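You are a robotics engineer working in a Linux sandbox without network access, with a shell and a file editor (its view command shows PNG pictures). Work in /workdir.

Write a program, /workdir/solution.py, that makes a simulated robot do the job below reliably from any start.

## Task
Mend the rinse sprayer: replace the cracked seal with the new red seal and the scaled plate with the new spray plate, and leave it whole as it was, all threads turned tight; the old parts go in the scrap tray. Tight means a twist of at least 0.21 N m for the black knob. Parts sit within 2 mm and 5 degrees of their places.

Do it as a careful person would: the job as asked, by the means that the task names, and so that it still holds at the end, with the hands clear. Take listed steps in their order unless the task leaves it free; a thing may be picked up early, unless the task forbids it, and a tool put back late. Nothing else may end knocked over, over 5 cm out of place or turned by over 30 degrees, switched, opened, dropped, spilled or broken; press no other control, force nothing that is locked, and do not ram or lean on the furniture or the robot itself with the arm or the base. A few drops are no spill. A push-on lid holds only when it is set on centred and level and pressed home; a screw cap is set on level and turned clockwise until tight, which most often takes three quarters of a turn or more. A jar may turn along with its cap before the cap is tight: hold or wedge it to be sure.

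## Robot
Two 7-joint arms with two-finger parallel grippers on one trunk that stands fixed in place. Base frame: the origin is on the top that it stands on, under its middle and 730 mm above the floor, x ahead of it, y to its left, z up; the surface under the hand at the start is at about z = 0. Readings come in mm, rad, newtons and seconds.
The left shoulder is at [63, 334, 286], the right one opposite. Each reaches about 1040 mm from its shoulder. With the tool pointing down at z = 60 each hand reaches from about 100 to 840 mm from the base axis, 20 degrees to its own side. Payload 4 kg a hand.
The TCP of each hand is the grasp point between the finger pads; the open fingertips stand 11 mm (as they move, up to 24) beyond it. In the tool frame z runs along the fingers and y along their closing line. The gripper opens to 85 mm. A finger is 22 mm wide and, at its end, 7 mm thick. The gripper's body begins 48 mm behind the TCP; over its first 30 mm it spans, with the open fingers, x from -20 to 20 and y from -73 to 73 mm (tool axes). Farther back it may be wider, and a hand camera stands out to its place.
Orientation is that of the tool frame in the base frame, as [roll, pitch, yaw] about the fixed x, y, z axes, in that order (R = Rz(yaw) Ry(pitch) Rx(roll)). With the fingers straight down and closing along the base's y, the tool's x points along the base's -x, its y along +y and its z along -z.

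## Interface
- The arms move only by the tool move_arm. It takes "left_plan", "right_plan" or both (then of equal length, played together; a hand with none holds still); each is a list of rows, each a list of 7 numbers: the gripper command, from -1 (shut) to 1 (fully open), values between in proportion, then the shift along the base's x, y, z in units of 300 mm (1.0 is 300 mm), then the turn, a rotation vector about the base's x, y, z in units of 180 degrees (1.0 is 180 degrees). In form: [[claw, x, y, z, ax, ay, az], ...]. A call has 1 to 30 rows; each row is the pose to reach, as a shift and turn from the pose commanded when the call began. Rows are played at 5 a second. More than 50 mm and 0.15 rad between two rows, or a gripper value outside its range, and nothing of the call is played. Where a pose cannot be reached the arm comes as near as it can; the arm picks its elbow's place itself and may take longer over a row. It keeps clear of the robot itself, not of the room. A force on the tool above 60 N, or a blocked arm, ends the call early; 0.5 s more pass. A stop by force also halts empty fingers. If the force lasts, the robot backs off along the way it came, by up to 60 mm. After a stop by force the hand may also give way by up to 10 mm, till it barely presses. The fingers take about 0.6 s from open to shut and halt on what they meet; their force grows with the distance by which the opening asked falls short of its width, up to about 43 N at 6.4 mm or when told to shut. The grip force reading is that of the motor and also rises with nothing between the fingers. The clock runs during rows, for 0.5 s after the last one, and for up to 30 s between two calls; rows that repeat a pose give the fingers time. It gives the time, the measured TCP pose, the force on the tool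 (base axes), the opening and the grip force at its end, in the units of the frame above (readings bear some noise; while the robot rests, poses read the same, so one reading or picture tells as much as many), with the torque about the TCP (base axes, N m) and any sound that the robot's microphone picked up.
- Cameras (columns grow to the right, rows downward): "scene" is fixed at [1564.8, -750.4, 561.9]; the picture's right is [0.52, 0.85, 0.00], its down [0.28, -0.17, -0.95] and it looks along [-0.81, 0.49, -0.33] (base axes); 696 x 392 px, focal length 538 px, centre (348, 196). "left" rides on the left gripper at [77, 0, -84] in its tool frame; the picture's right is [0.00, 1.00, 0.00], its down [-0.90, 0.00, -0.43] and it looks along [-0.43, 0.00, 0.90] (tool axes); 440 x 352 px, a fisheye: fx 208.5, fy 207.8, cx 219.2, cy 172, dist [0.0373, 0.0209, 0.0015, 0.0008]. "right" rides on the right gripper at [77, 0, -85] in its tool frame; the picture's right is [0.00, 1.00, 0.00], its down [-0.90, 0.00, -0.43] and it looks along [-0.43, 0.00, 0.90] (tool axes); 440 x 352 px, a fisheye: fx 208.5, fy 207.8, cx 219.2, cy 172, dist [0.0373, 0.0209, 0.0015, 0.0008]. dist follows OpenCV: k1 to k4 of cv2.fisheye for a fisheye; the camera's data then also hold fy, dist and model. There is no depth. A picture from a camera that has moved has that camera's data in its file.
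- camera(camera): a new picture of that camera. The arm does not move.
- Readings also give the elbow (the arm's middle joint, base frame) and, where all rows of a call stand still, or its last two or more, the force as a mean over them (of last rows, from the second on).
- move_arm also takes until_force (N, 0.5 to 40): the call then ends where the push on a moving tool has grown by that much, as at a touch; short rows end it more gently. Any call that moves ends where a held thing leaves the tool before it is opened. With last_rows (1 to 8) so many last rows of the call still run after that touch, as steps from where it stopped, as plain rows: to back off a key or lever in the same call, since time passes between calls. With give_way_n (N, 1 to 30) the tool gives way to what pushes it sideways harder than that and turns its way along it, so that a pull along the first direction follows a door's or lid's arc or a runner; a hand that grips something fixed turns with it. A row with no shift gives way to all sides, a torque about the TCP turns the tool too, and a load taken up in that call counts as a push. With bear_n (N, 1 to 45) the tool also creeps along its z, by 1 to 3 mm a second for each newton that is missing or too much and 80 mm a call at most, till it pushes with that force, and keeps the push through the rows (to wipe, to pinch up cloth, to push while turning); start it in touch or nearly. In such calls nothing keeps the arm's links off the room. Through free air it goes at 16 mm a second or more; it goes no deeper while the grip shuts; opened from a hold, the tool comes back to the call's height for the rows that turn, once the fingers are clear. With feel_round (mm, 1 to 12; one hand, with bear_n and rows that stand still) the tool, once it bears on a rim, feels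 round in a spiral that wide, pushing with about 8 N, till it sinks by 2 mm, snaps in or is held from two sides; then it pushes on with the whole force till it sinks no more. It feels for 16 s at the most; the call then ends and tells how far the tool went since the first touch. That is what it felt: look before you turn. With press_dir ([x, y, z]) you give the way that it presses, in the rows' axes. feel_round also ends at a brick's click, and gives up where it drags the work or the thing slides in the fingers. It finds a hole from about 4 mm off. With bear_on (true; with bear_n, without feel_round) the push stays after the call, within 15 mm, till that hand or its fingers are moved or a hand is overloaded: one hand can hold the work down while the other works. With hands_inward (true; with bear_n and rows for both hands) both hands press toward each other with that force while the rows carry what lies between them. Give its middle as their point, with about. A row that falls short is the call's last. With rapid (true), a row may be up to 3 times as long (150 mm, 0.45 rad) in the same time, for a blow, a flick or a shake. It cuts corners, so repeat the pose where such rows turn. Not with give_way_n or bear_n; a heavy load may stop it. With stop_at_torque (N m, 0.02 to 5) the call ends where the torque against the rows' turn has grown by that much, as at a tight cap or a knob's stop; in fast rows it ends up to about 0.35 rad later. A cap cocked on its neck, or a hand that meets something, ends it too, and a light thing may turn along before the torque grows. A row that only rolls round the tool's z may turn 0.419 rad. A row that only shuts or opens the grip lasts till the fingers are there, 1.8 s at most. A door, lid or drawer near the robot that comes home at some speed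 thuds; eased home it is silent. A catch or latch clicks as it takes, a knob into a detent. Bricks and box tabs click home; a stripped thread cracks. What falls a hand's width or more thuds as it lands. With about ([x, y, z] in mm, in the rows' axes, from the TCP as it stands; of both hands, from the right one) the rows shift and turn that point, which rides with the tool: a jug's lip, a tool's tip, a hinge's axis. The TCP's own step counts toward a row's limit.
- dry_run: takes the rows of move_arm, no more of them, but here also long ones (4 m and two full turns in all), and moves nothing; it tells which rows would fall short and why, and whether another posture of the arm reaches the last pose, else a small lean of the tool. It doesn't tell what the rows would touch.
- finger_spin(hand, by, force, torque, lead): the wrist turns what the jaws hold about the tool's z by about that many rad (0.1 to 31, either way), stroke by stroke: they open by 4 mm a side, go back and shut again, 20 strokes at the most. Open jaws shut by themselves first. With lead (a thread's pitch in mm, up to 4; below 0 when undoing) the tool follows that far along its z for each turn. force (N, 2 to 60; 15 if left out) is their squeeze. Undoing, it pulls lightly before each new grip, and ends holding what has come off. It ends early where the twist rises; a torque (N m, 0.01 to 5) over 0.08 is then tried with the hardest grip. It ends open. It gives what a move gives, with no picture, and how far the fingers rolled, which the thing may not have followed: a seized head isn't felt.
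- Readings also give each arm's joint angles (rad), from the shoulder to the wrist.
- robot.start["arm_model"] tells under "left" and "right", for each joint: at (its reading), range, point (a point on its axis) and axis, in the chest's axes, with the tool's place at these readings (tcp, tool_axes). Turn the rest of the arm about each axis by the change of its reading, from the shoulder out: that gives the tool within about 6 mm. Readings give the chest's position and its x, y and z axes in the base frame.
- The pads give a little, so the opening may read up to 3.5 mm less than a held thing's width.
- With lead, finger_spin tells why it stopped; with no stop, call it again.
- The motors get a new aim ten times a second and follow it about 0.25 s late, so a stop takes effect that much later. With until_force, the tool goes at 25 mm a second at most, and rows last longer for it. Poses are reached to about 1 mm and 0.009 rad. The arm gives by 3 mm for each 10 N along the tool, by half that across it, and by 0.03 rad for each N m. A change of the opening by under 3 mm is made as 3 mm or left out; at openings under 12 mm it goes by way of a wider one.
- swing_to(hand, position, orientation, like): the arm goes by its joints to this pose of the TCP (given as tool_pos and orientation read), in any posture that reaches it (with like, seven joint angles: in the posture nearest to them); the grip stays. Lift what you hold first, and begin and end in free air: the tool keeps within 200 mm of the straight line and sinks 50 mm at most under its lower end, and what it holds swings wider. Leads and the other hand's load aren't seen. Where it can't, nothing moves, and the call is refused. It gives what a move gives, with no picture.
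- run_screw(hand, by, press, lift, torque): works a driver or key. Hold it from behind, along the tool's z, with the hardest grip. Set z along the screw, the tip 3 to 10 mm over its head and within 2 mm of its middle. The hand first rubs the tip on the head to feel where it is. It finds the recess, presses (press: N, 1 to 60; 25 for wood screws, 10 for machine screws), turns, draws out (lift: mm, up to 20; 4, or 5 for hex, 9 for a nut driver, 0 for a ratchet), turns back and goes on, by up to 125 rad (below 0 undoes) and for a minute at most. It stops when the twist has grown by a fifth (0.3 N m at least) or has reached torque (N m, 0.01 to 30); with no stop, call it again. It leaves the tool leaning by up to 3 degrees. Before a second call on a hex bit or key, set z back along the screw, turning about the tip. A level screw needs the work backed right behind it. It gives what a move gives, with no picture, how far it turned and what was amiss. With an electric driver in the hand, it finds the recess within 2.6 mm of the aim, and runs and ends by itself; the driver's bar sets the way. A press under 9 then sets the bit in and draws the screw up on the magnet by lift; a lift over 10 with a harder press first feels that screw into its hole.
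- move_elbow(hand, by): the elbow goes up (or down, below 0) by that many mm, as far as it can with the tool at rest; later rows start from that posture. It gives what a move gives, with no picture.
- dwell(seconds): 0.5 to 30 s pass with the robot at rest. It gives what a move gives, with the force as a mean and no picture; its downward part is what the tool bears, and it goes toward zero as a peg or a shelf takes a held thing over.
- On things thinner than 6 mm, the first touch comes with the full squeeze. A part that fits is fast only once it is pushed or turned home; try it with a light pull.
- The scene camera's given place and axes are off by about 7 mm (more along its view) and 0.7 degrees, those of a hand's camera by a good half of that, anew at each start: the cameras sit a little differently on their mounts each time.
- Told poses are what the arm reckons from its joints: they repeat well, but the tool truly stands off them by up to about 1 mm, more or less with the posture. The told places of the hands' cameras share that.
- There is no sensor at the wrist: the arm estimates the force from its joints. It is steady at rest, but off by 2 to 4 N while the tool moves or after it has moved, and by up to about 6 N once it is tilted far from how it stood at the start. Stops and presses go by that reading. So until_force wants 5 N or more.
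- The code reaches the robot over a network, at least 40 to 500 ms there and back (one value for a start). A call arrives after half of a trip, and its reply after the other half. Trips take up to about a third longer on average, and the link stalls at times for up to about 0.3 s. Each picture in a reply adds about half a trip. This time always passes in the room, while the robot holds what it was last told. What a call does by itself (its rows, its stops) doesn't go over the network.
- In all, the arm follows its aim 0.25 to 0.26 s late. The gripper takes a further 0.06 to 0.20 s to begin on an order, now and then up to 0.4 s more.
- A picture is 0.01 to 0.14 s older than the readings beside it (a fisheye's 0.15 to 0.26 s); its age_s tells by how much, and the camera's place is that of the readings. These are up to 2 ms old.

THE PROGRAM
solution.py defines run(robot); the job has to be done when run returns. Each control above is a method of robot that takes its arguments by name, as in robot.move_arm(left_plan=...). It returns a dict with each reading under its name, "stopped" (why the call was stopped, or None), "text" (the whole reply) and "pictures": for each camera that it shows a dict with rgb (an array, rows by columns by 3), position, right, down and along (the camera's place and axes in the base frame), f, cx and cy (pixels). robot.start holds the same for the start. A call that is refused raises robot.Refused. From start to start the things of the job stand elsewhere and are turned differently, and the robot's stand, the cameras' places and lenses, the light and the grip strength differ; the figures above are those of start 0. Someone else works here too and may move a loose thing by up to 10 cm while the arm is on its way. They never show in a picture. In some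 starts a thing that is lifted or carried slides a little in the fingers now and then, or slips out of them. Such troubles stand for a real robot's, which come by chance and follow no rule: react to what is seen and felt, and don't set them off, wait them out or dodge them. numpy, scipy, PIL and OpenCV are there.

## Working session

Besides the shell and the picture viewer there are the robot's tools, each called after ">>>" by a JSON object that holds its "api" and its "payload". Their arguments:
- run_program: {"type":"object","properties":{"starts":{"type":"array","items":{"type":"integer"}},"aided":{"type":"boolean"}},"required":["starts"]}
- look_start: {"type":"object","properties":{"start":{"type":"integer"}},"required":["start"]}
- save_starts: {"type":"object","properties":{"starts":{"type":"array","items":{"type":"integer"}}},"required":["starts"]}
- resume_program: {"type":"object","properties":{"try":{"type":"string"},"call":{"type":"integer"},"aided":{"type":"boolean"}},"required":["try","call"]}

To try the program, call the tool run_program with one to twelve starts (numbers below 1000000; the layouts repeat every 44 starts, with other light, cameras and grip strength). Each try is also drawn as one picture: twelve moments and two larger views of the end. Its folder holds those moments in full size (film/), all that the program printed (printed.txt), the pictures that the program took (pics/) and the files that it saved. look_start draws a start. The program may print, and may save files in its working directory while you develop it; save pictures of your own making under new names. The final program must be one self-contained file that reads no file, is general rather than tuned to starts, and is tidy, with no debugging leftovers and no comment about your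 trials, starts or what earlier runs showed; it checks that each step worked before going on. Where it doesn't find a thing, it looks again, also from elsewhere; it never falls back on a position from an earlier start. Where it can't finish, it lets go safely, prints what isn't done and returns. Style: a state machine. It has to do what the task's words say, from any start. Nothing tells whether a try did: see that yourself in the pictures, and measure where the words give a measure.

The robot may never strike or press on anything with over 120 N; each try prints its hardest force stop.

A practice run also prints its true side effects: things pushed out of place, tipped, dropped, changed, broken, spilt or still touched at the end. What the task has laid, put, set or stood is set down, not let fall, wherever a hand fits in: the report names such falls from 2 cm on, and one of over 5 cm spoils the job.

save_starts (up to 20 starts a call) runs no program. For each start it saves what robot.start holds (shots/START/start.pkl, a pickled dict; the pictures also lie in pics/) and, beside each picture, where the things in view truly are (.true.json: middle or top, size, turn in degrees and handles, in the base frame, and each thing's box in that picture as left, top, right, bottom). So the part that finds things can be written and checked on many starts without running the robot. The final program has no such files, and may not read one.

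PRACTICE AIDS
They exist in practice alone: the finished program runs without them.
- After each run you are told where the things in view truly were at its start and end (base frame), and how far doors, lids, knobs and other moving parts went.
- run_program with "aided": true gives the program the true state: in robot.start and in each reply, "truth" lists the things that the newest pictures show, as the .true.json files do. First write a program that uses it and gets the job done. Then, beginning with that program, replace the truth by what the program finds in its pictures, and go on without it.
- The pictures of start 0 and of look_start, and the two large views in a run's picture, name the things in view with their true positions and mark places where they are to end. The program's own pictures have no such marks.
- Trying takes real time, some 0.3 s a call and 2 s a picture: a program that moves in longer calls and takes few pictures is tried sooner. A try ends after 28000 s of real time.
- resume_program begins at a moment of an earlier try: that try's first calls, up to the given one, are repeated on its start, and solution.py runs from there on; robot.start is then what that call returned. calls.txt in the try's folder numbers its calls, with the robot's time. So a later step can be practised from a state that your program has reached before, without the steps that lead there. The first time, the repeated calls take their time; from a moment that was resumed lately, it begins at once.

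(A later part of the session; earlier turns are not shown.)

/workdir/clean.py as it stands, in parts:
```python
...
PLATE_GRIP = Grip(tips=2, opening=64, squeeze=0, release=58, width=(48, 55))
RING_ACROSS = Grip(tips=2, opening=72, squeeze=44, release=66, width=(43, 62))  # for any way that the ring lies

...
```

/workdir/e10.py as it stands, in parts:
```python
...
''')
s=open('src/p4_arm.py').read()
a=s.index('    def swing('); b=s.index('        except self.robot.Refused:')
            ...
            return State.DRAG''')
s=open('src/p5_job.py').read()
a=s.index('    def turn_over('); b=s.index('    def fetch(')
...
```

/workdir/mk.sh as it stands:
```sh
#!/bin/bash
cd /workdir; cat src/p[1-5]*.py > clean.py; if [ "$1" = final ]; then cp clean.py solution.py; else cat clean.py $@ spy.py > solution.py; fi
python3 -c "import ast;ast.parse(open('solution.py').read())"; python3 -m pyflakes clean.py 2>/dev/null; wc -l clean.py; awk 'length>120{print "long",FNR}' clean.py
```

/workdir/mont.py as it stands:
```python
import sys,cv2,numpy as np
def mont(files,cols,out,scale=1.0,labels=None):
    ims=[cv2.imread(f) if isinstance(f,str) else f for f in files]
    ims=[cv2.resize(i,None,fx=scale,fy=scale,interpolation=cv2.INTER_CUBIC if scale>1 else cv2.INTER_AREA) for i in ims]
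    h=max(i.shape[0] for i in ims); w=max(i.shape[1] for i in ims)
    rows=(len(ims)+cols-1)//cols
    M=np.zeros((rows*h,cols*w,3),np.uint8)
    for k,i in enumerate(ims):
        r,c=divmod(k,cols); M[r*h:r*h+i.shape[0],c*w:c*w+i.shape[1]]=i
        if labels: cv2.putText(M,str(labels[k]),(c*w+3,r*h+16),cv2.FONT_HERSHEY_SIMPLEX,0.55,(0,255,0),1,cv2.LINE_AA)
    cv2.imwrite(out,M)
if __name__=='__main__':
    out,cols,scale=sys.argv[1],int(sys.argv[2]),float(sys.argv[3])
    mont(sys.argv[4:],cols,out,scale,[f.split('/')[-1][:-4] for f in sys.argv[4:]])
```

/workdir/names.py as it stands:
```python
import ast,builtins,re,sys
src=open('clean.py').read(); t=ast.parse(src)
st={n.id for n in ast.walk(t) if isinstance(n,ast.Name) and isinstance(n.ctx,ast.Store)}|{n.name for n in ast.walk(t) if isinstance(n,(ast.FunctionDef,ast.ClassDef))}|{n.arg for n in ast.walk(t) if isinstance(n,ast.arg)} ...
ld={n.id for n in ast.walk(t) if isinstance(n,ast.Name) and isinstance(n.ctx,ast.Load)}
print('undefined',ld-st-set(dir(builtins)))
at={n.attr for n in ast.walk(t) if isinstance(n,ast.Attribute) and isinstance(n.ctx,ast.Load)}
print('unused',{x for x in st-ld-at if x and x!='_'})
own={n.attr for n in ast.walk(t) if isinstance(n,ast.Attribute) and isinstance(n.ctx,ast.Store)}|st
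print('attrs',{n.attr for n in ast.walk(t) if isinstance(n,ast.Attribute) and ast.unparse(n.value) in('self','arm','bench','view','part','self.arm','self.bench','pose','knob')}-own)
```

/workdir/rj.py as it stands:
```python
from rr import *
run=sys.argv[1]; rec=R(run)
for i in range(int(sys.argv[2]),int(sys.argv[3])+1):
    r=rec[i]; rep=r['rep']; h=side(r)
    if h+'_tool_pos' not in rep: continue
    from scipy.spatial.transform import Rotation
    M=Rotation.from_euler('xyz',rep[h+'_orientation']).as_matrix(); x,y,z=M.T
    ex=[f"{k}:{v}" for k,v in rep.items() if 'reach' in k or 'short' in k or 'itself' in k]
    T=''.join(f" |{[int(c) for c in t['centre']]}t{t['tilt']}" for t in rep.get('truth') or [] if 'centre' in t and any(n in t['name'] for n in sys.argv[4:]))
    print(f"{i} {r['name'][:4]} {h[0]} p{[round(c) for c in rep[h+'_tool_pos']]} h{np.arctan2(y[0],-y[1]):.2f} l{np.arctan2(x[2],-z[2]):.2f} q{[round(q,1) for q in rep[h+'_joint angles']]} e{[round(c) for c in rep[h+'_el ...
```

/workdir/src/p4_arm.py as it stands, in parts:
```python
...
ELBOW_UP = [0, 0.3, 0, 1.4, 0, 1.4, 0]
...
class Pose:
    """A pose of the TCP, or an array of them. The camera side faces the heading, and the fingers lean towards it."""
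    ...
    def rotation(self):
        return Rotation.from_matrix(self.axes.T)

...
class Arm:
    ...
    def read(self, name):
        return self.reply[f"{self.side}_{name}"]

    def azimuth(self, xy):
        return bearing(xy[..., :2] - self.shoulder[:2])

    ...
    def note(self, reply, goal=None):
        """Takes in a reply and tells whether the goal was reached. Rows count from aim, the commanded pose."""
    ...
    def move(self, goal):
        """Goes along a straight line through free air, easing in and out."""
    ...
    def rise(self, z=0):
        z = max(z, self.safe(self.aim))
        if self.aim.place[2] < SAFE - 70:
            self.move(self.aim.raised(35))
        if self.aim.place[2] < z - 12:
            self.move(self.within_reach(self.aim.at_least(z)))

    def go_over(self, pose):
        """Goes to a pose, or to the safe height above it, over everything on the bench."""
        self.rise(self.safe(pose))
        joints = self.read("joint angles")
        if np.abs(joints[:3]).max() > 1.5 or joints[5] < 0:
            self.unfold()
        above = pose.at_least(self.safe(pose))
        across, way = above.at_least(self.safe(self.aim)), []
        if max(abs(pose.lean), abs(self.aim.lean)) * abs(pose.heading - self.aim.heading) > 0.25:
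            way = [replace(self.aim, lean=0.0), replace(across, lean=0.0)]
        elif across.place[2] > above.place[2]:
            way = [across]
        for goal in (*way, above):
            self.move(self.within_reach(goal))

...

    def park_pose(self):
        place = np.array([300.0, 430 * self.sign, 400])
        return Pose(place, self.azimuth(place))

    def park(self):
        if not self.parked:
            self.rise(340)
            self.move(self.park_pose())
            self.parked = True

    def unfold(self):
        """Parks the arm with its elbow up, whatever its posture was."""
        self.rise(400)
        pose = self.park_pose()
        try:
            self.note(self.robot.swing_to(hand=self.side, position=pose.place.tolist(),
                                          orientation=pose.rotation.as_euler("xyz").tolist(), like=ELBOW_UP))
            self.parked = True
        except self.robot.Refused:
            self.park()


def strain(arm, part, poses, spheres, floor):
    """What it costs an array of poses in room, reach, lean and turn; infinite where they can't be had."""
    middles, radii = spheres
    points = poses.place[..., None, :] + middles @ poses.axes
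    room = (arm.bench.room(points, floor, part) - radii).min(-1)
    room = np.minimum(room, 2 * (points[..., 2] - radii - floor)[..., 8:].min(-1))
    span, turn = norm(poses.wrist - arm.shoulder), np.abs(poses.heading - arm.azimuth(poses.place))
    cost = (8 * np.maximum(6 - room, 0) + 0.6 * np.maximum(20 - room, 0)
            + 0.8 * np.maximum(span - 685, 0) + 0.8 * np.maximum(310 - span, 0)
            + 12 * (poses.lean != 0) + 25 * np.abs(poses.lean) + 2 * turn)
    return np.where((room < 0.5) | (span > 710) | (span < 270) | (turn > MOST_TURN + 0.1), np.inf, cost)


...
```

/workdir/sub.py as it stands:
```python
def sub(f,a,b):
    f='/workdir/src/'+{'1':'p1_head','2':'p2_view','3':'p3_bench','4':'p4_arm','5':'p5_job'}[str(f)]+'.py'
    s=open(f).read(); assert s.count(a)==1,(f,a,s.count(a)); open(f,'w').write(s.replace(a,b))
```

>>> {"api": "run_program", "payload": {"starts": [264,265,266,267], "aided": true}}

```text
start 264: the program ran to its end; ended at 735 s after 227 calls; force stops 0; side effects: none; picture: runs/025_start264/film.png
truly, at the start (base frame, mm): rinse sprayer middle [655.0, -242.0, 85.0], turned -11.0 degrees; red seal middle [854.0, -109.0, 13.0], turned 71.0 degrees; spray plate middle [688.0, -120.0, 14.0], turned -89.0 degrees; blue guard ring middle [655.0, -242.0, 141.0], turned -11.0 degrees; black knob middle [655.0, -242.0, 152.0], turned -11.0 degrees; cracked seal middle [655.0, -242.0, 118.0], turned -11.0 degrees; scaled plate middle [655.0, -242.0, 129.0], turned -11.0 degrees; scrap tray top [310.0, -200.0, 12.0], turned 0.0 degrees; sprayer leaflet middle [576.0, 146.0, 133.0], turned 16.0 degrees; scrap tray middle [310.0, -200.0, 21.0], turned 0.0 degrees; yellow prep board middle [610.0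, -200.0, 4.0], turned 0.0 degrees
truly, at the end (base frame, mm): rinse sprayer middle [655.0, -242.0, 85.0], turned -11.0 degrees; red seal middle [854.0, -109.0, 13.0], turned 71.0 degrees; spray plate middle [655.0, -100.0, 14.0], turned -103.0 degrees; blue guard ring middle [488.0, -267.0, 14.0], turned -27.0 degrees; black knob middle [512.0, -122.0, 21.0], turned 3.0 degrees; cracked seal middle [655.0, -242.0, 118.0], turned -11.0 degrees; scaled plate middle [655.0, -242.0, 129.0], turned -11.0 degrees; scrap tray top [310.0, -200.0, 12.0], turned 0.0 degrees; sprayer leaflet middle [576.0, 146.0, 133.0], turned 16.0 degrees
[227 735s] The sprayer is mended.

start 265: the program ran to its end; ended at 723 s after 222 calls; force stops 0; side effects: none; picture: runs/025_start265/film.png
truly, at the start (base frame, mm): rinse sprayer middle [630.0, 267.0, 85.0], turned -148.0 degrees; red seal middle [588.0, 109.0, 13.0], turned -179.0 degrees; spray plate middle [429.0, 148.0, 14.0], turned 47.0 degrees; blue guard ring middle [630.0, 267.0, 141.0], turned -148.0 degrees; black knob middle [630.0, 267.0, 152.0], turned -148.0 degrees; cracked seal middle [630.0, 267.0, 118.0], turned -148.0 degrees; scaled plate middle [630.0, 267.0, 129.0], turned -148.0 degrees; scrap tray top [890.0, 200.0, 12.0], turned -180.0 degrees; sprayer leaflet middle [525.0, -133.0, 133.0], turned 171.0 degrees; yellow prep board middle [590.0, 200.0, 4.0], turned -180.0 degrees
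truly, at the end (base frame, mm): rinse sprayer middle [630.0, 267.0, 85.0], turned -148.0 degrees; red seal middle [588.0, 109.0, 13.0], turned -179.0 degrees; spray plate middle [493.0, 174.0, 14.0], turned 54.0 degrees; blue guard ring middle [374.0, 175.0, 14.0], turned -162.0 degrees; black knob middle [445.0, 270.0, 21.0], turned -158.0 degrees; cracked seal middle [630.0, 267.0, 118.0], turned -148.0 degrees; scaled plate middle [630.0, 267.0, 129.0], turned -148.0 degrees; scrap tray top [890.0, 200.0, 12.0], turned -180.0 degrees; sprayer leaflet middle [525.0, -133.0, 133.0], turned 171.0 degrees
[222 723s] The sprayer is mended.

start 266: the program ran to its end; ended at 948 s after 283 calls; force stops 0; side effects: none; picture: runs/025_start266/film.png
truly, at the start (base frame, mm): rinse sprayer middle [426.0, 36.0, 85.0], turned 103.0 degrees; red seal middle [586.0, 273.0, 13.0], turned 63.0 degrees; spray plate middle [424.0, 169.0, 14.0], turned 99.0 degrees; blue guard ring middle [426.0, 36.0, 141.0], turned 103.0 degrees; black knob middle [426.0, 36.0, 152.0], turned 103.0 degrees; cracked seal middle [426.0, 36.0, 118.0], turned 103.0 degrees; scaled plate middle [426.0, 36.0, 129.0], turned 103.0 degrees; scrap tray top [500.0, -290.0, 12.0], turned 90.0 degrees; sprayer leaflet middle [177.0, -16.0, 133.0], turned 91.0 degrees; yellow prep board middle [500.0, 10.0, 4.0], turned 90.0 degrees; scrap tray middle [500.0, -290.0, 21.0], turned 90.0 degrees
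truly, at the end (base frame, mm): rinse sprayer middle [426.0, 36.0, 85.0], turned 104.0 degrees; red seal middle [586.0, 273.0, 13.0], turned 63.0 degrees; spray plate middle [436.0, 207.0, 14.0], turned -47.0 degrees; blue guard ring middle [580.0, -80.0, 14.0], turned 69.0 degrees; black knob middle [555.0, 87.0, 21.0], turned -57.0 degrees; cracked seal middle [426.0, 36.0, 118.0], turned 104.0 degrees; scaled plate middle [426.0, 36.0, 129.0], turned 104.0 degrees; scrap tray top [500.0, -290.0, 12.0], turned 90.0 degrees
truly, parts that move: brown carton back bottom flap turns from 90 (shut) to 0 (open) degrees: 0 at the start, 0 to 0 on the way, 0 at the end; brown carton front bottom flap turns from 90 (shut) to 0 (open) degrees: 0 at the start, 0 to 0 on the way, 0 at the end; brown carton left bottom flap turns from 90 (shut) to 0 (open) degrees: 0 at the start, 0 to 0 on the way, 0 at the end
[282 948s] The sprayer is mended.

start 267: the program ran to its end; ended at 914 s after 309 calls; force stops 0; side effects: none; picture: runs/025_start267/film.png
truly, at the start (base frame, mm): rinse sprayer middle [519.0, 54.0, 85.0], turned 27.0 degrees; red seal middle [715.0, 94.0, 13.0], turned -7.0 degrees; spray plate middle [440.0, 185.0, 14.0], turned -26.0 degrees; blue guard ring middle [519.0, 54.0, 141.0], turned 27.0 degrees; black knob middle [519.0, 54.0, 152.0], turned 27.0 degrees; cracked seal middle [519.0, 54.0, 118.0], turned 27.0 degrees; scaled plate middle [519.0, 54.0, 129.0], turned 27.0 degrees; scrap tray top [301.0, -113.0, 12.0], turned 45.0 degrees; sprayer leaflet middle [288.0, 296.0, 133.0], turned 44.0 degrees; yellow prep board middle [515.0, 98.0, 4.0], turned 45.0 degrees; scrap tray middle [301.0, -113.0, 21.0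], turned 45.0 degrees
truly, at the end (base frame, mm): rinse sprayer middle [519.0, 54.0, 85.0], turned 27.0 degrees; red seal middle [715.0, 94.0, 13.0], turned -7.0 degrees; spray plate middle [446.0, 171.0, 14.0], turned -38.0 degrees; blue guard ring middle [461.0, -83.0, 14.0], turned 170.0 degrees; black knob middle [344.0, 71.0, 21.0], turned 50.0 degrees; cracked seal middle [519.0, 55.0, 118.0], turned 27.0 degrees; scaled plate middle [519.0, 55.0, 129.0], turned 27.0 degrees; scrap tray top [301.0, -113.0, 12.0], turned 45.0 degrees; sprayer leaflet middle [288.0, 296.0, 133.0], turned 44.0 degrees
[308 914s] The sprayer is mended.
```

```bash
cd /workdir; for s in 264 265 266 267; do grep -A60 -m1 FLIP runs/025_start$s/log.txt | cut -c1-190 | sed 's/ [0-9]*s\]/]/; s/blue guard //; s/spray //' | tr '\n' ';' | sed 's/  */ /g'; echo; echo; done
```

```text
[66] FLIP;[66] turn over: plate;[81] set aside: plate;[88] examine: plate;[105] turn over: plate;[120] set aside: plate;[127] examine: plate;[143] fetch: plate;[152] fit: plate;[152] RESULT plate [464, -170, 188] tilt 0;[163] fetch: ring;[165] FLIP;[165] turn over: ring;[180] the fingers did not close on the ring;[180] set aside: ring;[189] examine: ring;[205] fetch: ring;[214] fit: ring;[214] RESULT ring [488, -266, 183] tilt 0;[227] The sprayer is mended.;

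[65] FLIP;[65] turn over: plate;[80] set aside: plate;[87] examine: plate;[104] turn over: plate;[119] set aside: plate;[126] examine: plate;[142] fetch: plate;[151] fit: plate;[151] RESULT plate [469, 151, 187] tilt 0;[162] fetch: ring;[164] FLIP;[164] turn over: ring;[175] the right arm was stopped: stopped in row 3 (right hand): the arm was blocked (upper arm on something outside); the commanded pose is now the measured one;[175] set aside: ring;[184] examine: ring;[200] fetch: ring;[209] fit: ring;[209] RESULT ring [373, 175, 182] tilt 0;[222] The sprayer is mended.;

[83] FLIP;[83] turn over: plate;[98] set aside: plate;[105] examine: plate;[121] turn over: plate;[136] set aside: plate;[143] examine: plate;[158] fetch: plate;[167] fit: plate;[167] RESULT plate [437, 206, 188] tilt 0;[178] fetch: ring;[182] FLIP;[182] turn over: ring;[197] set aside: ring;[204] examine: ring;[220] turn over: ring;[235] set aside: ring;[243] examine: ring;[260] fetch: ring;[269] fit: ring;[269] RESULT ring [603, -11, 182] tilt 1;[282] The sprayer is mended.;

[84] FLIP;[84] turn over: plate;[99] set aside: plate;[106] examine: plate;[124] turn over: plate;[139] set aside: plate;[148] examine: plate;[166] turn over: plate;[171] the fingers did not close on the plate;[173] examine: plate;[186] fetch: plate;[197] fit: plate;[197] RESULT plate [395, 169, 188] tilt 0;[208] fetch: ring;[210] FLIP;[210] turn over: ring;[226] set aside: ring;[233] examine: ring;[248] turn over: ring;[263] set aside: ring;[270] examine: ring;[286] fetch: ring;[295] fit: ring;[295] RESULT ring [463, -81, 182] tilt 1;[308] The sprayer is mended.;
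```

```bash
cd /workdir && python3 rr.py 025_start264 169 178 ring | cut -c1-150; python3 rj.py 025_start265 113 175 | grep ' r p' | cut -c1-150; python3 rr.py 025_start267 146 171 "spray plate" | cut -c1-170
```

```text
169 move_a r n2 t607 p[488.2,-265.1,33.4] F[-3.1,-4.2,5.6] w45.2 g5.2  |ring[488,-265,14] y-27.0 t0
170 move_a r n3 t608 p[487.9,-265.3,67.4] F[-1.2,-2.8,-1] w45.2 g4.2  |ring[488,-265,48] y-27.0 t0
171 move_a r n10 t610 p[488.2,-264.5,230.8] F[0,-0.5,-1.5] w45.2 g3.8  |ring[488,-265,211] y-27.0 t0
172 move_a r n3 t612 p[488.2,-264.5,230.4] F[-0.1,-0.6,-1] w45.2 g3.5  |ring[488,-265,211] y-27.0 t0
173 move_a r n21 t616 p[469.7,-211.8,399.9] F[-2.8,-4.4,-0.5] w45.2 g4.1  |ring[470,-212,380] y72.0 t0
174 move_a r n19 t621 p[469.3,-212.2,399.7] F[-2.3,0.4,1.2] w45.2 g3.7  |ring[469,-193,400] y0.0 t90
175 move_a l n23 t626 p[469.5,-106.4,399.5] F[-1,1.4,-2.1] w85.1 g0.0  |ring[469,-193,400] y0.0 t90
176 move_a l n24 until=8 t632 p[470.1,-176.6,400] F[-1.4,1.5,0.1] w85.1 g0.0  |ring[469,-193,400] y0.0 t90
177 move_a l n2 t633 p[470,-176.2,399.5] F[-1.5,2.4,0.7] w42.9 g7.0  |ring[469,-194,400] y1.0 t90
178 move_a l n2 t634 p[469.7,-176.2,400.5] F[-0.8,1.4,0.9] w66.5 g0.2  |ring[469,-193,400] y1.0 t90
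114 move r p[472,111,400] h2.30 l2.30 q[0.6,0.6,0.5,1.9,-1.9,1.6,0.8] e[259,-194,631] w85  
115 move r p[471,181,399] h-3.14 l3.14 q[0.7,0.6,0.4,1.8,-2.0,1.5,0.8] e[252,-164,621] w85  
116 move r p[471,181,399] h0.00 l0.00 q[0.7,0.6,0.4,1.8,-2.0,1.5,0.8] e[252,-165,622] w50  
120 move r p[419,91,230] h0.86 l0.01 q[1.3,0.7,0.8,1.2,-0.5,1.4,0.4] e[149,-62,598] w50  
122 move r p[469,151,230] h0.86 l-0.00 q[1.1,0.9,0.8,0.8,-0.6,1.6,0.3] e[211,-28,537] w50  
123 move r p[469,150,66] h0.86 l-0.00 q[1.2,1.1,0.7,1.1,-0.7,1.2,0.4] e[211,8,485] w50  
124 move r p[468,150,47] h0.87 l-0.00 q[1.2,1.1,0.7,1.1,-0.7,1.2,0.4] e[213,11,478] w50  
125 move r p[469,150,32] h0.87 l-0.00 q[1.2,1.1,0.7,1.1,-0.7,1.2,0.4] e[216,14,471] w50 17 (right hand): the force on the tool changed by as much as w
126 move r p[469,150,31] h0.87 l-0.00 q[1.2,1.1,0.7,1.1,-0.7,1.2,0.4] e[216,14,471] w58  
127 move r p[468,150,66] h0.87 l0.00 q[1.2,1.1,0.7,1.1,-0.7,1.2,0.4] e[212,6,489] w58  
128 move r p[448,126,340] h0.87 l0.00 q[1.1,0.8,0.8,0.6,-0.5,1.8,0.2] e[206,-63,576] w58  
129 move r p[301,-428,400] h-0.39 l-0.00 q[1.2,-0.5,1.0,1.7,0.4,1.7,-0.6] e[0,-502,665] w58  
174 move r p[368,-222,398] h-0.26 l-0.01 q[1.5,-0.5,1.1,1.8,-0.0,1.2,-0.6] e[51,-534,654] w85 11 (right hand): the arm was blocked (upper arm on somet
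175 move r p[364,-225,409] h-0.24 l0.01 q[1.5,-0.5,1.0,1.8,-0.0,1.2,-0.6] e[45,-534,654] w85 3 (right hand): the arm was blocked (upper arm on somethi
146 move_a r n7 until=6 t554 p[445.6,173,47.6] F[1.2,0.8,0.3] w51.4 g46.5  |plat[446,173,30] y-30.0 t1
147 move_a r n20 until=6 t558 p[445.8,173,31.6] F[0.4,-0.5,-0.7] w51.4 g47.6 row 18 (right hand): the force on the tool changed by as muc |plat[446,173,14] y-30.0 t0
148 move_a r n2 t559 p[445.8,173,31.6] F[0.6,0,-1.4] w58.5 g0.1  |plat[446,173,14] y-30.0 t0
149 move_a r n3 t561 p[445.9,172.9,66.6] F[0.2,0.5,0.1] w58.5 g0.0  |plat[446,173,14] y-30.0 t0
150 move_a r n11 t563 p[424.2,144.3,339.7] F[0,-0.9,-0.2] w58.5 g0.0  |plat[446,173,14] y-30.0 t0
151 move_a r n21 t568 p[299.6,-429.9,399.9] F[0.8,1.5,-0.2] w58.5 g0.0  |plat[446,173,14] y-30.0 t0
152 move_a l n15 t572 p[505.7,339.6,319.1] F[-0.5,-0.2,-0.4] w85.1 g0.1  |plat[446,173,14] y-30.0 t0
153 move_a l n5 t573 p[505.1,339.7,205] F[-0.1,-1.1,0.3] w85.1 g0.0  |plat[446,173,14] y-30.0 t0
154 camera |plat[446,173,14] y-30.0 t0
155 move_a l n19 t578 p[489.5,19,205] F[-1,-0.1,0.3] w85.1 g0.1  |plat[446,173,14] y-30.0 t0
156 camera |plat[446,173,14] y-30.0 t0
157 move_a l n19 t582 p[278.4,115,204.9] F[0.2,0.9,0.7] w85.1 g0.0  |plat[446,173,14] y-30.0 t0
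158 camera |plat[446,173,14] y-30.0 t0
159 move_a l n7 t585 p[392,228,205.1] F[-0.9,-1.4,-0.5] w85.1 g0.1  |plat[446,173,14] y-30.0 t0
160 camera |plat[446,173,14] y-30.0 t0
161 move_a l n6 t588 p[446.7,172.2,205.3] F[0.2,0.2,-0.4] w0.0 g38.5  |plat[446,173,14] y-30.0 t0
162 move_a l n6 t590 p[446.4,171.9,73.8] F[-0.4,-0.8,0.6] w0.0 g38.3  |plat[395,169,14] y-36.0 t0
163 move_a l n30 until=6 t597 p[446.5,172.7,38.8] F[-0.9,-0.6,1.5] w0.0 g37.9  |plat[395,169,14] y-36.0 t0
164 move_a l n9 until=6 t599 p[445.8,173,32.1] F[-1,0.4,1.2] w0.0 g38.3 row 9 (left hand): the force on the tool changed by as much  |plat[395,169,14] y-36.0 t0
165 move_a l n3 t601 p[446.1,172.8,67] F[-1,-0.3,-0.2] w0.0 g38.5  |plat[395,169,14] y-36.0 t0
166 move_a l n6 t602 p[446,173.6,205] F[-0.5,-0.2,-0.6] w0.0 g38.3  |plat[395,169,14] y-36.0 t0
167 move_a l n3 t604 p[446.2,172.5,204.7] F[-1,0,-0.2] w64.0 g0.0  |plat[395,169,14] y-36.0 t0
168 move_a l n6 t605 p[446.3,172.1,66.3] F[-0.6,0.4,1.5] w64.0 g0.0  |plat[395,169,14] y-36.0 t0
169 move_a l n15 until=7 t609 p[446.9,172.5,31.5] F[-0.9,-0.2,0.9] w64.0 g0.1  |plat[395,169,14] y-36.0 t0
170 move_a l n2 t610 p[447.3,173.3,32.1] F[-0.2,1,2.3] w0.0 g38.0  |plat[395,169,14] y-36.0 t0
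171 move_a l n2 t612 p[446.4,172.6,30.9] F[-0.6,-0.1,0.8] w57.7 g0.2  |plat[395,169,14] y-36.0 t0
```

```bash
cd /workdir && cat > e11.py <<'EOF'
from sub import sub
s=open('src/p4_arm.py').read()
a=s.index('    def park_pose('); b=s.index('def strain(')
s=s[:a]+'''    def park(self):
        """Takes the hand away from the bench, and the elbow back up wherever it has drifted."""
        if self.parked:
            return
        place = np.array([300.0, 430 * self.sign, 400])
        pose = Pose(place, self.azimuth(place))
        self.rise(place[2])
        try:
            self.note(self.robot.swing_to(hand=self.side, position=place.tolist(),
                                          orientation=pose.rotation.as_euler("xyz").tolist(), like=ELBOW_UP))
        except self.robot.Refused:
            self.move(pose)
        self.parked = True


'''+s[b:]
s=s.replace('self.unfold()','self.park()')
open('src/p4_arm.py','w').write(s)
s=open('src/p5_job.py').read().replace('.unfold()','.park()'); open('src/p5_job.py','w').write(s)
sub(1,'release=66, width=(43, 62))','release=66, width=(41, 62))')
EOF
python3 e11.py; grep -n "park" src/*.py; ./mk.sh h_drop.py; python3 names.py | head -1
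```

```text
src/p4_arm.py:110:        self.parked = False
src/p4_arm.py:160:        self.parked = False
src/p4_arm.py:243:            self.park()
src/p4_arm.py:260:    def park(self):
src/p4_arm.py:262:        if self.parked:
src/p4_arm.py:272:        self.parked = True
src/p5_job.py:92:                self.arm.park()
src/p5_job.py:117:            self.arm.park()
src/p5_job.py:245:            arm.park()
src/p5_job.py:250:                arm.park()
src/p5_job.py:429:            idle.park()
1459 clean.py
undefined set()
```

```bash
cd /workdir && ./mk.sh final && cp solution.py old/clean026.py
```

```text
1459 clean.py
```

>>> {"api": "run_program", "payload": {"starts": [300,301,302,303,304,305,306,307,308,309,310,311]}}

```text
start 300: the program ran to its end; ended at 804 s after 195 calls; force stops 0; side effects: none; picture: runs/026_start300/film.png
truly, at the start (base frame, mm): rinse sprayer middle [566.0, 265.0, 85.0], turned -163.0 degrees; red seal middle [350.0, 344.0, 13.0], turned 155.0 degrees; spray plate middle [456.0, 93.0, 14.0], turned -41.0 degrees; blue guard ring middle [566.0, 265.0, 141.0], turned -163.0 degrees; black knob middle [566.0, 265.0, 152.0], turned -163.0 degrees; cracked seal middle [566.0, 265.0, 118.0], turned -163.0 degrees; scaled plate middle [566.0, 265.0, 129.0], turned -163.0 degrees; scrap tray top [890.0, 200.0, 12.0], turned -180.0 degrees; sprayer leaflet middle [594.0, -127.0, 133.0], turned 171.0 degrees; yellow prep board middle [590.0, 200.0, 4.0], turned -180.0 degrees
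truly, at the end (base frame, mm): rinse sprayer middle [566.0, 265.0, 85.0], turned -163.0 degrees; red seal middle [566.0, 265.0, 118.0], turned 143.0 degrees; spray plate middle [566.0, 264.0, 129.0], turned -18.0 degrees; blue guard ring middle [567.0, 265.0, 141.0], turned -163.0 degrees; black knob middle [566.0, 265.0, 152.0], turned -37.0 degrees; cracked seal middle [912.0, 204.0, 17.0], turned -161.0 degrees; scaled plate middle [849.0, 181.0, 18.0], turned 180.0 degrees; scrap tray top [890.0, 200.0, 12.0], turned -180.0 degrees
truly, parts that move: brown carton back bottom flap turns from 90 (shut) to 0 (open) degrees: 0 at the start, 0 to 0 on the way, 0 at the end; brown carton right bottom flap turns from 90 (shut) to 0 (open) degrees: -0 at the start, -0 to -0 on the way, -0 at the end; brown carton back wall turns from 90 (shut) to 0 (open) degrees: 178 at the start, 178 to 178 on the way, 178 at the end; brown carton back top flap turns from 90 (shut) to 0 (open) degrees: 0 at the start, 0 to 0 on the way, 0 at the end; brown carton front bottom flap turns from 90 (shut) to 0 (open) degrees: 0 at the start, 0 to 0 on the way, 0 at the end; brown carton left bottom flap turns from 90 (shut) to 0 (open) degrees: 0 at the start, 0 to 0 on the way, 0 at the end; brown carton left wall turns from 90 (shut) to 0 (open) degrees: 2 at the start, 2 to 2 on the way, 2 at the end; brown carton left top flap turns from 90 (shut) to 0 (open) degrees: 0 at the start, 0 to 0 on the way, 0 at the end
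survey
calibrate
unscrew: black knob
set aside: black knob
lift off: blue guard ring
set aside: blue guard ring
lift off: scaled plate
scrap: scaled plate
lift off: cracked seal
scrap: cracked seal
fetch: red seal
fit: red seal
fetch: spray plate
fit: spray plate
fetch: blue guard ring
fit: blue guard ring
fetch: black knob
fit: black knob
tighten: black knob
inspect
The sprayer is mended.

start 301: the program ran to its end; ended at 895 s after 243 calls; force stops 0; side effects: none; picture: runs/026_start301/film.png
truly, at the start (base frame, mm): rinse sprayer middle [515.0, 49.0, 85.0], turned 30.0 degrees; red seal middle [726.0, 121.0, 13.0], turned 22.0 degrees; spray plate middle [425.0, 148.0, 14.0], turned 128.0 degrees; blue guard ring middle [515.0, 49.0, 141.0], turned 30.0 degrees; black knob middle [515.0, 49.0, 152.0], turned 30.0 degrees; cracked seal middle [515.0, 49.0, 118.0], turned 30.0 degrees; scaled plate middle [515.0, 49.0, 129.0], turned 30.0 degrees; scrap tray top [292.0, -129.0, 12.0], turned 45.0 degrees; sprayer leaflet middle [270.0, 295.0, 133.0], turned 47.0 degrees; scrap tray middle [292.0, -129.0, 21.0], turned 45.0 degrees; yellow prep board middle [504.0, 83.0, 4.0], turned 45.0 degrees
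truly, at the end (base frame, mm): rinse sprayer middle [515.0, 49.0, 85.0], turned 30.0 degrees; red seal middle [515.0, 50.0, 118.0], turned 6.0 degrees; spray plate middle [516.0, 49.0, 129.0], turned 114.0 degrees; blue guard ring middle [515.0, 48.0, 141.0], turned 29.0 degrees; black knob middle [515.0, 49.0, 152.0], turned -24.0 degrees; cracked seal middle [267.0, -113.0, 17.0], turned -51.0 degrees; scaled plate middle [317.0, -139.0, 18.0], turned -53.0 degrees; scrap tray top [292.0, -129.0, 12.0], turned 45.0 degrees; sprayer leaflet middle [270.0, 295.0, 133.0], turned 47.0 degrees
survey
calibrate
unscrew: black knob
set aside: black knob
lift off: blue guard ring
set aside: blue guard ring
  the blue guard ring is not in the fingers
search: blue guard ring
examine: blue guard ring
fetch: blue guard ring
set aside: blue guard ring
lift off: scaled plate
scrap: scaled plate
lift off: cracked seal
scrap: cracked seal
fetch: red seal
fit: red seal
fetch: spray plate
fit: spray plate
fetch: blue guard ring
fit: blue guard ring
fetch: black knob
fit: black knob
tighten: black knob
inspect
The sprayer is mended.

start 302: the program ran to its end; ended at 775 s after 196 calls; force stops 0; side effects: none; picture: runs/026_start302/film.png
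truly, at the start (base frame, mm): rinse sprayer middle [543.0, 253.0, 85.0], turned -160.0 degrees; red seal middle [350.0, 243.0, 13.0], turned 130.0 degrees; spray plate middle [547.0, 103.0, 14.0], turned -161.0 degrees; blue guard ring middle [543.0, 253.0, 141.0], turned -160.0 degrees; black knob middle [543.0, 253.0, 152.0], turned -160.0 degrees; cracked seal middle [543.0, 253.0, 118.0], turned -160.0 degrees; scaled plate middle [543.0, 253.0, 129.0], turned -160.0 degrees; scrap tray top [890.0, 200.0, 12.0], turned 180.0 degrees; sprayer leaflet middle [574.0, -144.0, 133.0], turned 169.0 degrees; yellow prep board middle [590.0, 200.0, 4.0], turned -180.0 degrees
truly, at the end (base frame, mm): rinse sprayer middle [543.0, 253.0, 85.0], turned -160.0 degrees; red seal middle [543.0, 253.0, 118.0], turned 138.0 degrees; spray plate middle [543.0, 253.0, 129.0], turned -146.0 degrees; blue guard ring middle [543.0, 253.0, 141.0], turned -160.0 degrees; black knob middle [543.0, 253.0, 152.0], turned -36.0 degrees; cracked seal middle [914.0, 205.0, 17.0], turned -159.0 degrees; scaled plate middle [845.0, 183.0, 18.0], turned -180.0 degrees; scrap tray top [890.0, 200.0, 12.0], turned -180.0 degrees
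truly, parts that move: brown carton back bottom flap turns from 90 (shut) to 0 (open) degrees: 0 at the start, 0 to 0 on the way, 0 at the end; brown carton front bottom flap turns from 90 (shut) to 0 (open) degrees: 0 at the start, 0 to 0 on the way, 0 at the end; brown carton left bottom flap turns from 90 (shut) to 0 (open) degrees: 0 at the start, 0 to 0 on the way, 0 at the end
survey
calibrate
unscrew: black knob
set aside: black knob
lift off: blue guard ring
set aside: blue guard ring
lift off: scaled plate
scrap: scaled plate
lift off: cracked seal
scrap: cracked seal
fetch: red seal
fit: red seal
fetch: spray plate
fit: spray plate
fetch: blue guard ring
fit: blue guard ring
fetch: black knob
fit: black knob
tighten: black knob
inspect
The sprayer is mended.

start 303: the program ran to its end; ended at 878 s after 250 calls; force stops 0; side effects: none; picture: runs/026_start303/film.png
truly, at the start (base frame, mm): rinse sprayer middle [556.0, -189.0, 85.0], turned 41.0 degrees; red seal middle [834.0, -128.0, 13.0], turned -16.0 degrees; spray plate middle [706.0, -82.0, 14.0], turned 124.0 degrees; blue guard ring middle [556.0, -189.0, 141.0], turned 41.0 degrees; black knob middle [556.0, -189.0, 152.0], turned 41.0 degrees; cracked seal middle [556.0, -189.0, 118.0], turned 41.0 degrees; scaled plate middle [556.0, -189.0, 129.0], turned 41.0 degrees; scrap tray top [310.0, -200.0, 12.0], turned 0.0 degrees; sprayer leaflet middle [629.0, 132.0, 133.0], turned -4.0 degrees; scrap tray middle [310.0, -200.0, 21.0], turned 0.0 degrees
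truly, at the end (base frame, mm): rinse sprayer middle [556.0, -189.0, 85.0], turned 41.0 degrees; red seal middle [557.0, -190.0, 118.0], turned 21.0 degrees; spray plate middle [556.0, -190.0, 129.0], turned 114.0 degrees; blue guard ring middle [557.0, -189.0, 141.0], turned 38.0 degrees; black knob middle [556.0, -189.0, 152.0], turned 164.0 degrees; cracked seal middle [267.0, -208.0, 17.0], turned 60.0 degrees; scaled plate middle [323.0, -176.0, 18.0], turned 111.0 degrees; scrap tray top [310.0, -200.0, 12.0], turned 0.0 degrees
survey
calibrate
unscrew: black knob
set aside: black knob
lift off: blue guard ring
set aside: blue guard ring
lift off: scaled plate
scrap: scaled plate
lift off: cracked seal
scrap: cracked seal
fetch: red seal
  the red seal is not in the fingers
search: red seal
examine: red seal
fetch: red seal
set aside: red seal
examine: red seal
fetch: red seal
fit: red seal
fetch: spray plate
fit: spray plate
fetch: blue guard ring
fit: blue guard ring
fetch: black knob
fit: black knob
tighten: black knob
inspect
The sprayer is mended.

start 304: the program ran to its end; ended at 804 s after 214 calls; force stops 0; side effects: none; picture: runs/026_start304/film.png
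truly, at the start (base frame, mm): rinse sprayer middle [517.0, 125.0, 85.0], turned 77.0 degrees; red seal middle [384.0, 285.0, 13.0], turned -70.0 degrees; spray plate middle [660.0, 323.0, 14.0], turned -35.0 degrees; blue guard ring middle [517.0, 125.0, 141.0], turned 77.0 degrees; black knob middle [517.0, 125.0, 152.0], turned 77.0 degrees; cracked seal middle [517.0, 125.0, 118.0], turned 77.0 degrees; scaled plate middle [517.0, 125.0, 129.0], turned 77.0 degrees; scrap tray top [500.0, -190.0, 12.0], turned 90.0 degrees; sprayer leaflet middle [175.0, 3.0, 133.0], turned 93.0 degrees; scrap tray middle [500.0, -190.0, 21.0], turned 90.0 degrees
truly, at the end (base frame, mm): rinse sprayer middle [517.0, 125.0, 85.0], turned 76.0 degrees; red seal middle [517.0, 125.0, 118.0], turned -86.0 degrees; spray plate middle [517.0, 125.0, 129.0], turned -58.0 degrees; blue guard ring middle [518.0, 125.0, 141.0], turned 77.0 degrees; black knob middle [517.0, 125.0, 152.0], turned -171.0 degrees; cracked seal middle [493.0, -147.0, 17.0], turned 109.0 degrees; scaled plate middle [524.0, -201.0, 18.0], turned 36.0 degrees; scrap tray top [500.0, -190.0, 12.0], turned 90.0 degrees
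survey
calibrate
unscrew: black knob
set aside: black knob
lift off: blue guard ring
set aside: blue guard ring
lift off: scaled plate
scrap: scaled plate
lift off: cracked seal
scrap: cracked seal
fetch: red seal
fit: red seal
fetch: spray plate
fit: spray plate
fetch: blue guard ring
fit: blue guard ring
fetch: black knob
fit: black knob
tighten: black knob
inspect
The sprayer is mended.

start 305: the program ran to its end; ended at 868 s after 217 calls; force stops 0; side effects: none; picture: runs/026_start305/film.png
truly, at the start (base frame, mm): rinse sprayer middle [431.0, -54.0, 85.0], turned 110.0 degrees; red seal middle [415.0, 84.0, 13.0], turned 19.0 degrees; spray plate middle [564.0, -21.0, 14.0], turned 104.0 degrees; blue guard ring middle [431.0, -54.0, 141.0], turned 110.0 degrees; black knob middle [431.0, -54.0, 152.0], turned 110.0 degrees; cracked seal middle [431.0, -54.0, 118.0], turned 110.0 degrees; scaled plate middle [431.0, -54.0, 129.0], turned 110.0 degrees; scrap tray top [497.0, -316.0, 12.0], turned 91.0 degrees; sprayer leaflet middle [189.0, 13.0, 133.0], turned 87.0 degrees; scrap tray middle [497.0, -316.0, 21.0], turned 91.0 degrees; yellow prep board middle [494.0, -16.0, 4.0], turned 91.0 degrees
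truly, at the end (base frame, mm): rinse sprayer middle [431.0, -54.0, 85.0], turned 110.0 degrees; red seal middle [431.0, -54.0, 118.0], turned 10.0 degrees; spray plate middle [431.0, -54.0, 129.0], turned 109.0 degrees; blue guard ring middle [430.0, -54.0, 141.0], turned 110.0 degrees; black knob middle [431.0, -54.0, 152.0], turned -123.0 degrees; cracked seal middle [474.0, -293.0, 17.0], turned 48.0 degrees; scaled plate middle [521.0, -329.0, 18.0], turned 70.0 degrees; scrap tray top [497.0, -316.0, 12.0], turned 91.0 degrees; scrap tray middle [497.0, -316.0, 21.0], turned 91.0 degrees
survey
calibrate
unscrew: black knob
set aside: black knob
lift off: blue guard ring
set aside: blue guard ring
lift off: scaled plate
scrap: scaled plate
lift off: cracked seal
scrap: cracked seal
fetch: red seal
fit: red seal
fetch: spray plate
fit: spray plate
fetch: blue guard ring
fit: blue guard ring
fetch: black knob
fit: black knob
tighten: black knob
inspect
The sprayer is mended.

start 306: the program ran to its end; ended at 805 s after 196 calls; force stops 0; side effects: none; picture: runs/026_start306/film.png
truly, at the start (base frame, mm): rinse sprayer middle [627.0, 137.0, 85.0], turned 146.0 degrees; red seal middle [401.0, 336.0, 13.0], turned -166.0 degrees; spray plate middle [324.0, 224.0, 14.0], turned 100.0 degrees; blue guard ring middle [627.0, 137.0, 141.0], turned 146.0 degrees; black knob middle [627.0, 137.0, 152.0], turned 146.0 degrees; cracked seal middle [627.0, 137.0, 118.0], turned 146.0 degrees; scaled plate middle [627.0, 137.0, 129.0], turned 146.0 degrees; scrap tray top [890.0, 200.0, 12.0], turned 180.0 degrees; sprayer leaflet middle [509.0, -138.0, 133.0], turned 174.0 degrees
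truly, at the end (base frame, mm): rinse sprayer middle [627.0, 137.0, 85.0], turned 146.0 degrees; red seal middle [627.0, 137.0, 118.0], turned 173.0 degrees; spray plate middle [627.0, 137.0, 129.0], turned 101.0 degrees; blue guard ring middle [626.0, 137.0, 141.0], turned 145.0 degrees; black knob middle [627.0, 137.0, 152.0], turned 93.0 degrees; cracked seal middle [912.0, 205.0, 17.0], turned 156.0 degrees; scaled plate middle [847.0, 182.0, 18.0], turned 136.0 degrees; scrap tray top [890.0, 200.0, 12.0], turned 180.0 degrees
survey
calibrate
unscrew: black knob
set aside: black knob
lift off: blue guard ring
set aside: blue guard ring
lift off: scaled plate
scrap: scaled plate
lift off: cracked seal
scrap: cracked seal
fetch: red seal
fit: red seal
fetch: spray plate
fit: spray plate
fetch: blue guard ring
fit: blue guard ring
fetch: black knob
fit: black knob
tighten: black knob
inspect
The sprayer is mended.

start 307: the program ran to its end; ended at 798 s after 198 calls; force stops 0; side effects: none; picture: runs/026_start307/film.png
truly, at the start (base frame, mm): rinse sprayer middle [663.0, 187.0, 85.0], turned -179.0 degrees; red seal middle [522.0, 197.0, 13.0], turned -102.0 degrees; spray plate middle [488.0, 304.0, 14.0], turned -3.0 degrees; blue guard ring middle [663.0, 187.0, 141.0], turned -179.0 degrees; black knob middle [663.0, 187.0, 152.0], turned -179.0 degrees; cracked seal middle [663.0, 187.0, 118.0], turned -179.0 degrees; scaled plate middle [663.0, 187.0, 129.0], turned -179.0 degrees; scrap tray top [898.0, 190.0, 12.0], turned -180.0 degrees; sprayer leaflet middle [472.0, -99.0, 133.0], turned 180.0 degrees
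truly, at the end (base frame, mm): rinse sprayer middle [663.0, 187.0, 85.0], turned -179.0 degrees; red seal middle [664.0, 187.0, 118.0], turned -65.0 degrees; spray plate middle [664.0, 187.0, 129.0], turned -13.0 degrees; blue guard ring middle [663.0, 187.0, 141.0], turned -180.0 degrees; black knob middle [663.0, 187.0, 152.0], turned 108.0 degrees; cracked seal middle [916.0, 194.0, 17.0], turned -174.0 degrees; scaled plate middle [851.0, 174.0, 18.0], turned 175.0 degrees; scrap tray top [898.0, 190.0, 12.0], turned -180.0 degrees
truly, parts that move: brown carton back bottom flap turns from 90 (shut) to 0 (open) degrees: 0 at the start, 0 to 0 on the way, 0 at the end; brown carton back wall turns from 90 (shut) to 0 (open) degrees: 178 at the start, 178 to 178 on the way, 178 at the end; brown carton front bottom flap turns from 90 (shut) to 0 (open) degrees: 0 at the start, 0 to 0 on the way, 0 at the end; brown carton right bottom flap turns from 90 (shut) to 0 (open) degrees: -0 at the start, -0 to -0 on the way, -0 at the end; brown carton left wall turns from 90 (shut) to 0 (open) degrees: 2 at the start, 2 to 2 on the way, 2 at the end; brown carton left top flap turns from 90 (shut) to 0 (open) degrees: 0 at the start, 0 to 0 on the way, 0 at the end; brown carton left bottom flap turns from 90 (shut) to 0 (open) degrees: 0 at the start, 0 to 0 on the way, 0 at the end; brown carton right wall turns from 90 (shut) to 0 (open) degrees: 2 at the start, 2 to 2 on the way, 2 at the end
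survey
calibrate
unscrew: black knob
set aside: black knob
lift off: blue guard ring
set aside: blue guard ring
lift off: scaled plate
scrap: scaled plate
lift off: cracked seal
scrap: cracked seal
fetch: red seal
fit: red seal
fetch: spray plate
fit: spray plate
fetch: blue guard ring
fit: blue guard ring
fetch: black knob
fit: black knob
tighten: black knob
inspect
The sprayer is mended.

start 308: the program ran to its end; ended at 893 s after 211 calls; force stops 0; side effects: none; picture: runs/026_start308/film.png
truly, at the start (base frame, mm): rinse sprayer middle [655.0, -242.0, 85.0], turned -11.0 degrees; red seal middle [854.0, -109.0, 13.0], turned 71.0 degrees; spray plate middle [688.0, -120.0, 14.0], turned -89.0 degrees; blue guard ring middle [655.0, -242.0, 141.0], turned -11.0 degrees; black knob middle [655.0, -242.0, 152.0], turned -11.0 degrees; cracked seal middle [655.0, -242.0, 118.0], turned -11.0 degrees; scaled plate middle [655.0, -242.0, 129.0], turned -11.0 degrees; scrap tray top [310.0, -200.0, 12.0], turned 0.0 degrees; sprayer leaflet middle [576.0, 146.0, 133.0], turned 16.0 degrees; scrap tray middle [310.0, -200.0, 21.0], turned 0.0 degrees
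truly, at the end (base frame, mm): rinse sprayer middle [655.0, -242.0, 85.0], turned -11.0 degrees; red seal middle [656.0, -242.0, 118.0], turned 45.0 degrees; spray plate middle [656.0, -243.0, 129.0], turned -109.0 degrees; blue guard ring middle [655.0, -242.0, 141.0], turned -12.0 degrees; black knob middle [655.0, -242.0, 152.0], turned -78.0 degrees; cracked seal middle [273.0, -206.0, 17.0], turned 11.0 degrees; scaled plate middle [327.0, -175.0, 18.0], turned 56.0 degrees; scrap tray top [310.0, -200.0, 12.0], turned 0.0 degrees; scrap tray middle [310.0, -200.0, 21.0], turned 0.0 degrees
survey
calibrate
unscrew: black knob
set aside: black knob
lift off: blue guard ring
set aside: blue guard ring
lift off: scaled plate
scrap: scaled plate
lift off: cracked seal
scrap: cracked seal
fetch: red seal
set aside: red seal
fetch: red seal
fit: red seal
fetch: spray plate
fit: spray plate
fetch: blue guard ring
fit: blue guard ring
fetch: black knob
fit: black knob
tighten: black knob
inspect
The sprayer is mended.

start 309: the program ran to its end; ended at 834 s after 205 calls; force stops 0; side effects: none; picture: runs/026_start309/film.png
truly, at the start (base frame, mm): rinse sprayer middle [630.0, 267.0, 85.0], turned -148.0 degrees; red seal middle [588.0, 109.0, 13.0], turned -179.0 degrees; spray plate middle [429.0, 148.0, 14.0], turned 47.0 degrees; blue guard ring middle [630.0, 267.0, 141.0], turned -148.0 degrees; black knob middle [630.0, 267.0, 152.0], turned -148.0 degrees; cracked seal middle [630.0, 267.0, 118.0], turned -148.0 degrees; scaled plate middle [630.0, 267.0, 129.0], turned -148.0 degrees; scrap tray top [890.0, 200.0, 12.0], turned -180.0 degrees; sprayer leaflet middle [525.0, -133.0, 133.0], turned 171.0 degrees;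 yellow prep board middle [590.0, 200.0, 4.0], turned -180.0 degrees
truly, at the end (base frame, mm): rinse sprayer middle [630.0, 267.0, 85.0], turned -148.0 degrees; red seal middle [630.0, 266.0, 118.0], turned -155.0 degrees; spray plate middle [630.0, 266.0, 129.0], turned 66.0 degrees; blue guard ring middle [630.0, 266.0, 141.0], turned -148.0 degrees; black knob middle [630.0, 267.0, 152.0], turned 145.0 degrees; cracked seal middle [908.0, 211.0, 17.0], turned -153.0 degrees; scaled plate middle [850.0, 181.0, 18.0], turned -172.0 degrees; scrap tray top [890.0, 200.0, 12.0], turned -180.0 degrees
survey
calibrate
unscrew: black knob
set aside: black knob
lift off: blue guard ring
set aside: blue guard ring
lift off: scaled plate
scrap: scaled plate
lift off: cracked seal
scrap: cracked seal
fetch: red seal
fit: red seal
fetch: spray plate
fit: spray plate
fetch: blue guard ring
  the fingers met something above the blue guard ring
fetch: blue guard ring
fit: blue guard ring
fetch: black knob
fit: black knob
tighten: black knob
inspect
The sprayer is mended.

start 310: the program ran to its end; ended at 855 s after 226 calls; force stops 0; side effects: none; picture: runs/026_start310/film.png
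truly, at the start (base frame, mm): rinse sprayer middle [426.0, 36.0, 85.0], turned 103.0 degrees; red seal middle [586.0, 273.0, 13.0], turned 63.0 degrees; spray plate middle [424.0, 169.0, 14.0], turned 99.0 degrees; blue guard ring middle [426.0, 36.0, 141.0], turned 103.0 degrees; black knob middle [426.0, 36.0, 152.0], turned 103.0 degrees; cracked seal middle [426.0, 36.0, 118.0], turned 103.0 degrees; scaled plate middle [426.0, 36.0, 129.0], turned 103.0 degrees; scrap tray top [500.0, -290.0, 12.0], turned 90.0 degrees; sprayer leaflet middle [177.0, -16.0, 133.0], turned 91.0 degrees; yellow prep board middle [500.0, 10.0, 4.0], turned 90.0 degrees; scrap tray middle [500.0, -290.0, 21.0], turned 90.0 degrees
truly, at the end (base frame, mm): rinse sprayer middle [426.0, 36.0, 85.0], turned 103.0 degrees; red seal middle [427.0, 37.0, 118.0], turned 25.0 degrees; spray plate middle [426.0, 36.0, 129.0], turned 111.0 degrees; blue guard ring middle [426.0, 37.0, 141.0], turned 104.0 degrees; black knob middle [426.0, 36.0, 152.0], turned -131.0 degrees; cracked seal middle [475.0, -260.0, 17.0], turned 32.0 degrees; scaled plate middle [524.0, -301.0, 18.0], turned 62.0 degrees; scrap tray top [500.0, -290.0, 12.0], turned 90.0 degrees
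survey
calibrate
unscrew: black knob
set aside: black knob
lift off: blue guard ring
set aside: blue guard ring
lift off: scaled plate
scrap: scaled plate
lift off: cracked seal
scrap: cracked seal
fetch: red seal
  the fingers met something above the red seal
fetch: red seal
fit: red seal
fetch: spray plate
fit: spray plate
fetch: blue guard ring
fit: blue guard ring
fetch: black knob
fit: black knob
tighten: black knob
inspect
The sprayer is mended.

start 311: the program ran to its end; ended at 1192 s after 371 calls; force stops 0; side effects: none; picture: runs/026_start311/film.png
truly, at the start (base frame, mm): rinse sprayer middle [519.0, 54.0, 85.0], turned 27.0 degrees; red seal middle [715.0, 94.0, 13.0], turned -7.0 degrees; spray plate middle [440.0, 185.0, 14.0], turned -26.0 degrees; blue guard ring middle [519.0, 54.0, 141.0], turned 27.0 degrees; black knob middle [519.0, 54.0, 152.0], turned 27.0 degrees; cracked seal middle [519.0, 54.0, 118.0], turned 27.0 degrees; scaled plate middle [519.0, 54.0, 129.0], turned 27.0 degrees; scrap tray top [301.0, -113.0, 12.0], turned 45.0 degrees; sprayer leaflet middle [283.0, 298.0, 133.0], turned 44.0 degrees; yellow prep board middle [515.0, 98.0, 4.0], turned 45.0 degrees
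truly, at the end (base frame, mm): rinse sprayer middle [519.0, 54.0, 85.0], turned 27.0 degrees; red seal middle [519.0, 55.0, 118.0], turned 2.0 degrees; spray plate middle [519.0, 54.0, 129.0], turned -37.0 degrees; blue guard ring middle [519.0, 53.0, 141.0], turned 25.0 degrees; black knob middle [519.0, 54.0, 152.0], turned -21.0 degrees; cracked seal middle [335.0, -79.0, 17.0], turned 20.0 degrees; scaled plate middle [310.0, -136.0, 18.0], turned -56.0 degrees; scrap tray top [301.0, -113.0, 12.0], turned 45.0 degrees; sprayer leaflet middle [283.0, 298.0, 133.0], turned 44.0 degrees
truly, parts that move: brown carton front bottom flap turns from 90 (shut) to 0 (open) degrees: 0 at the start, 0 to 0 on the way, 0 at the end
survey
calibrate
unscrew: black knob
set aside: black knob
lift off: blue guard ring
set aside: blue guard ring
lift off: scaled plate
  the scaled plate is not in the fingers
search: scaled plate
lift off: scaled plate
scrap: scaled plate
lift off: cracked seal
scrap: cracked seal
fetch: red seal
set aside: red seal
fetch: red seal
fit: red seal
fetch: spray plate
fit: spray plate
fetch: blue guard ring
fit: blue guard ring
fetch: black knob
  the black knob is not between the fingers
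fetch: black knob
  the black knob is not seen
search: black knob
examine: black knob
fetch: black knob
set aside: black knob
  the right arm falls short of its goal
set aside: black knob
  the right arm falls short of its goal
set aside: black knob
examine: black knob
  the right arm falls short of its goal
examine: black knob
  the right arm falls short of its goal
examine: black knob
  the right arm falls short of its goal
examine: black knob
  the right arm falls short of its goal
examine: black knob
  the right arm falls short of its goal
examine: black knob
  the right arm falls short of its goal
examine: black knob
  the right arm falls short of its goal
examine: black knob
  the right arm falls short of its goal
examine: black knob
fetch: black knob
fit: black knob
tighten: black knob
inspect
The sprayer is mended.
```

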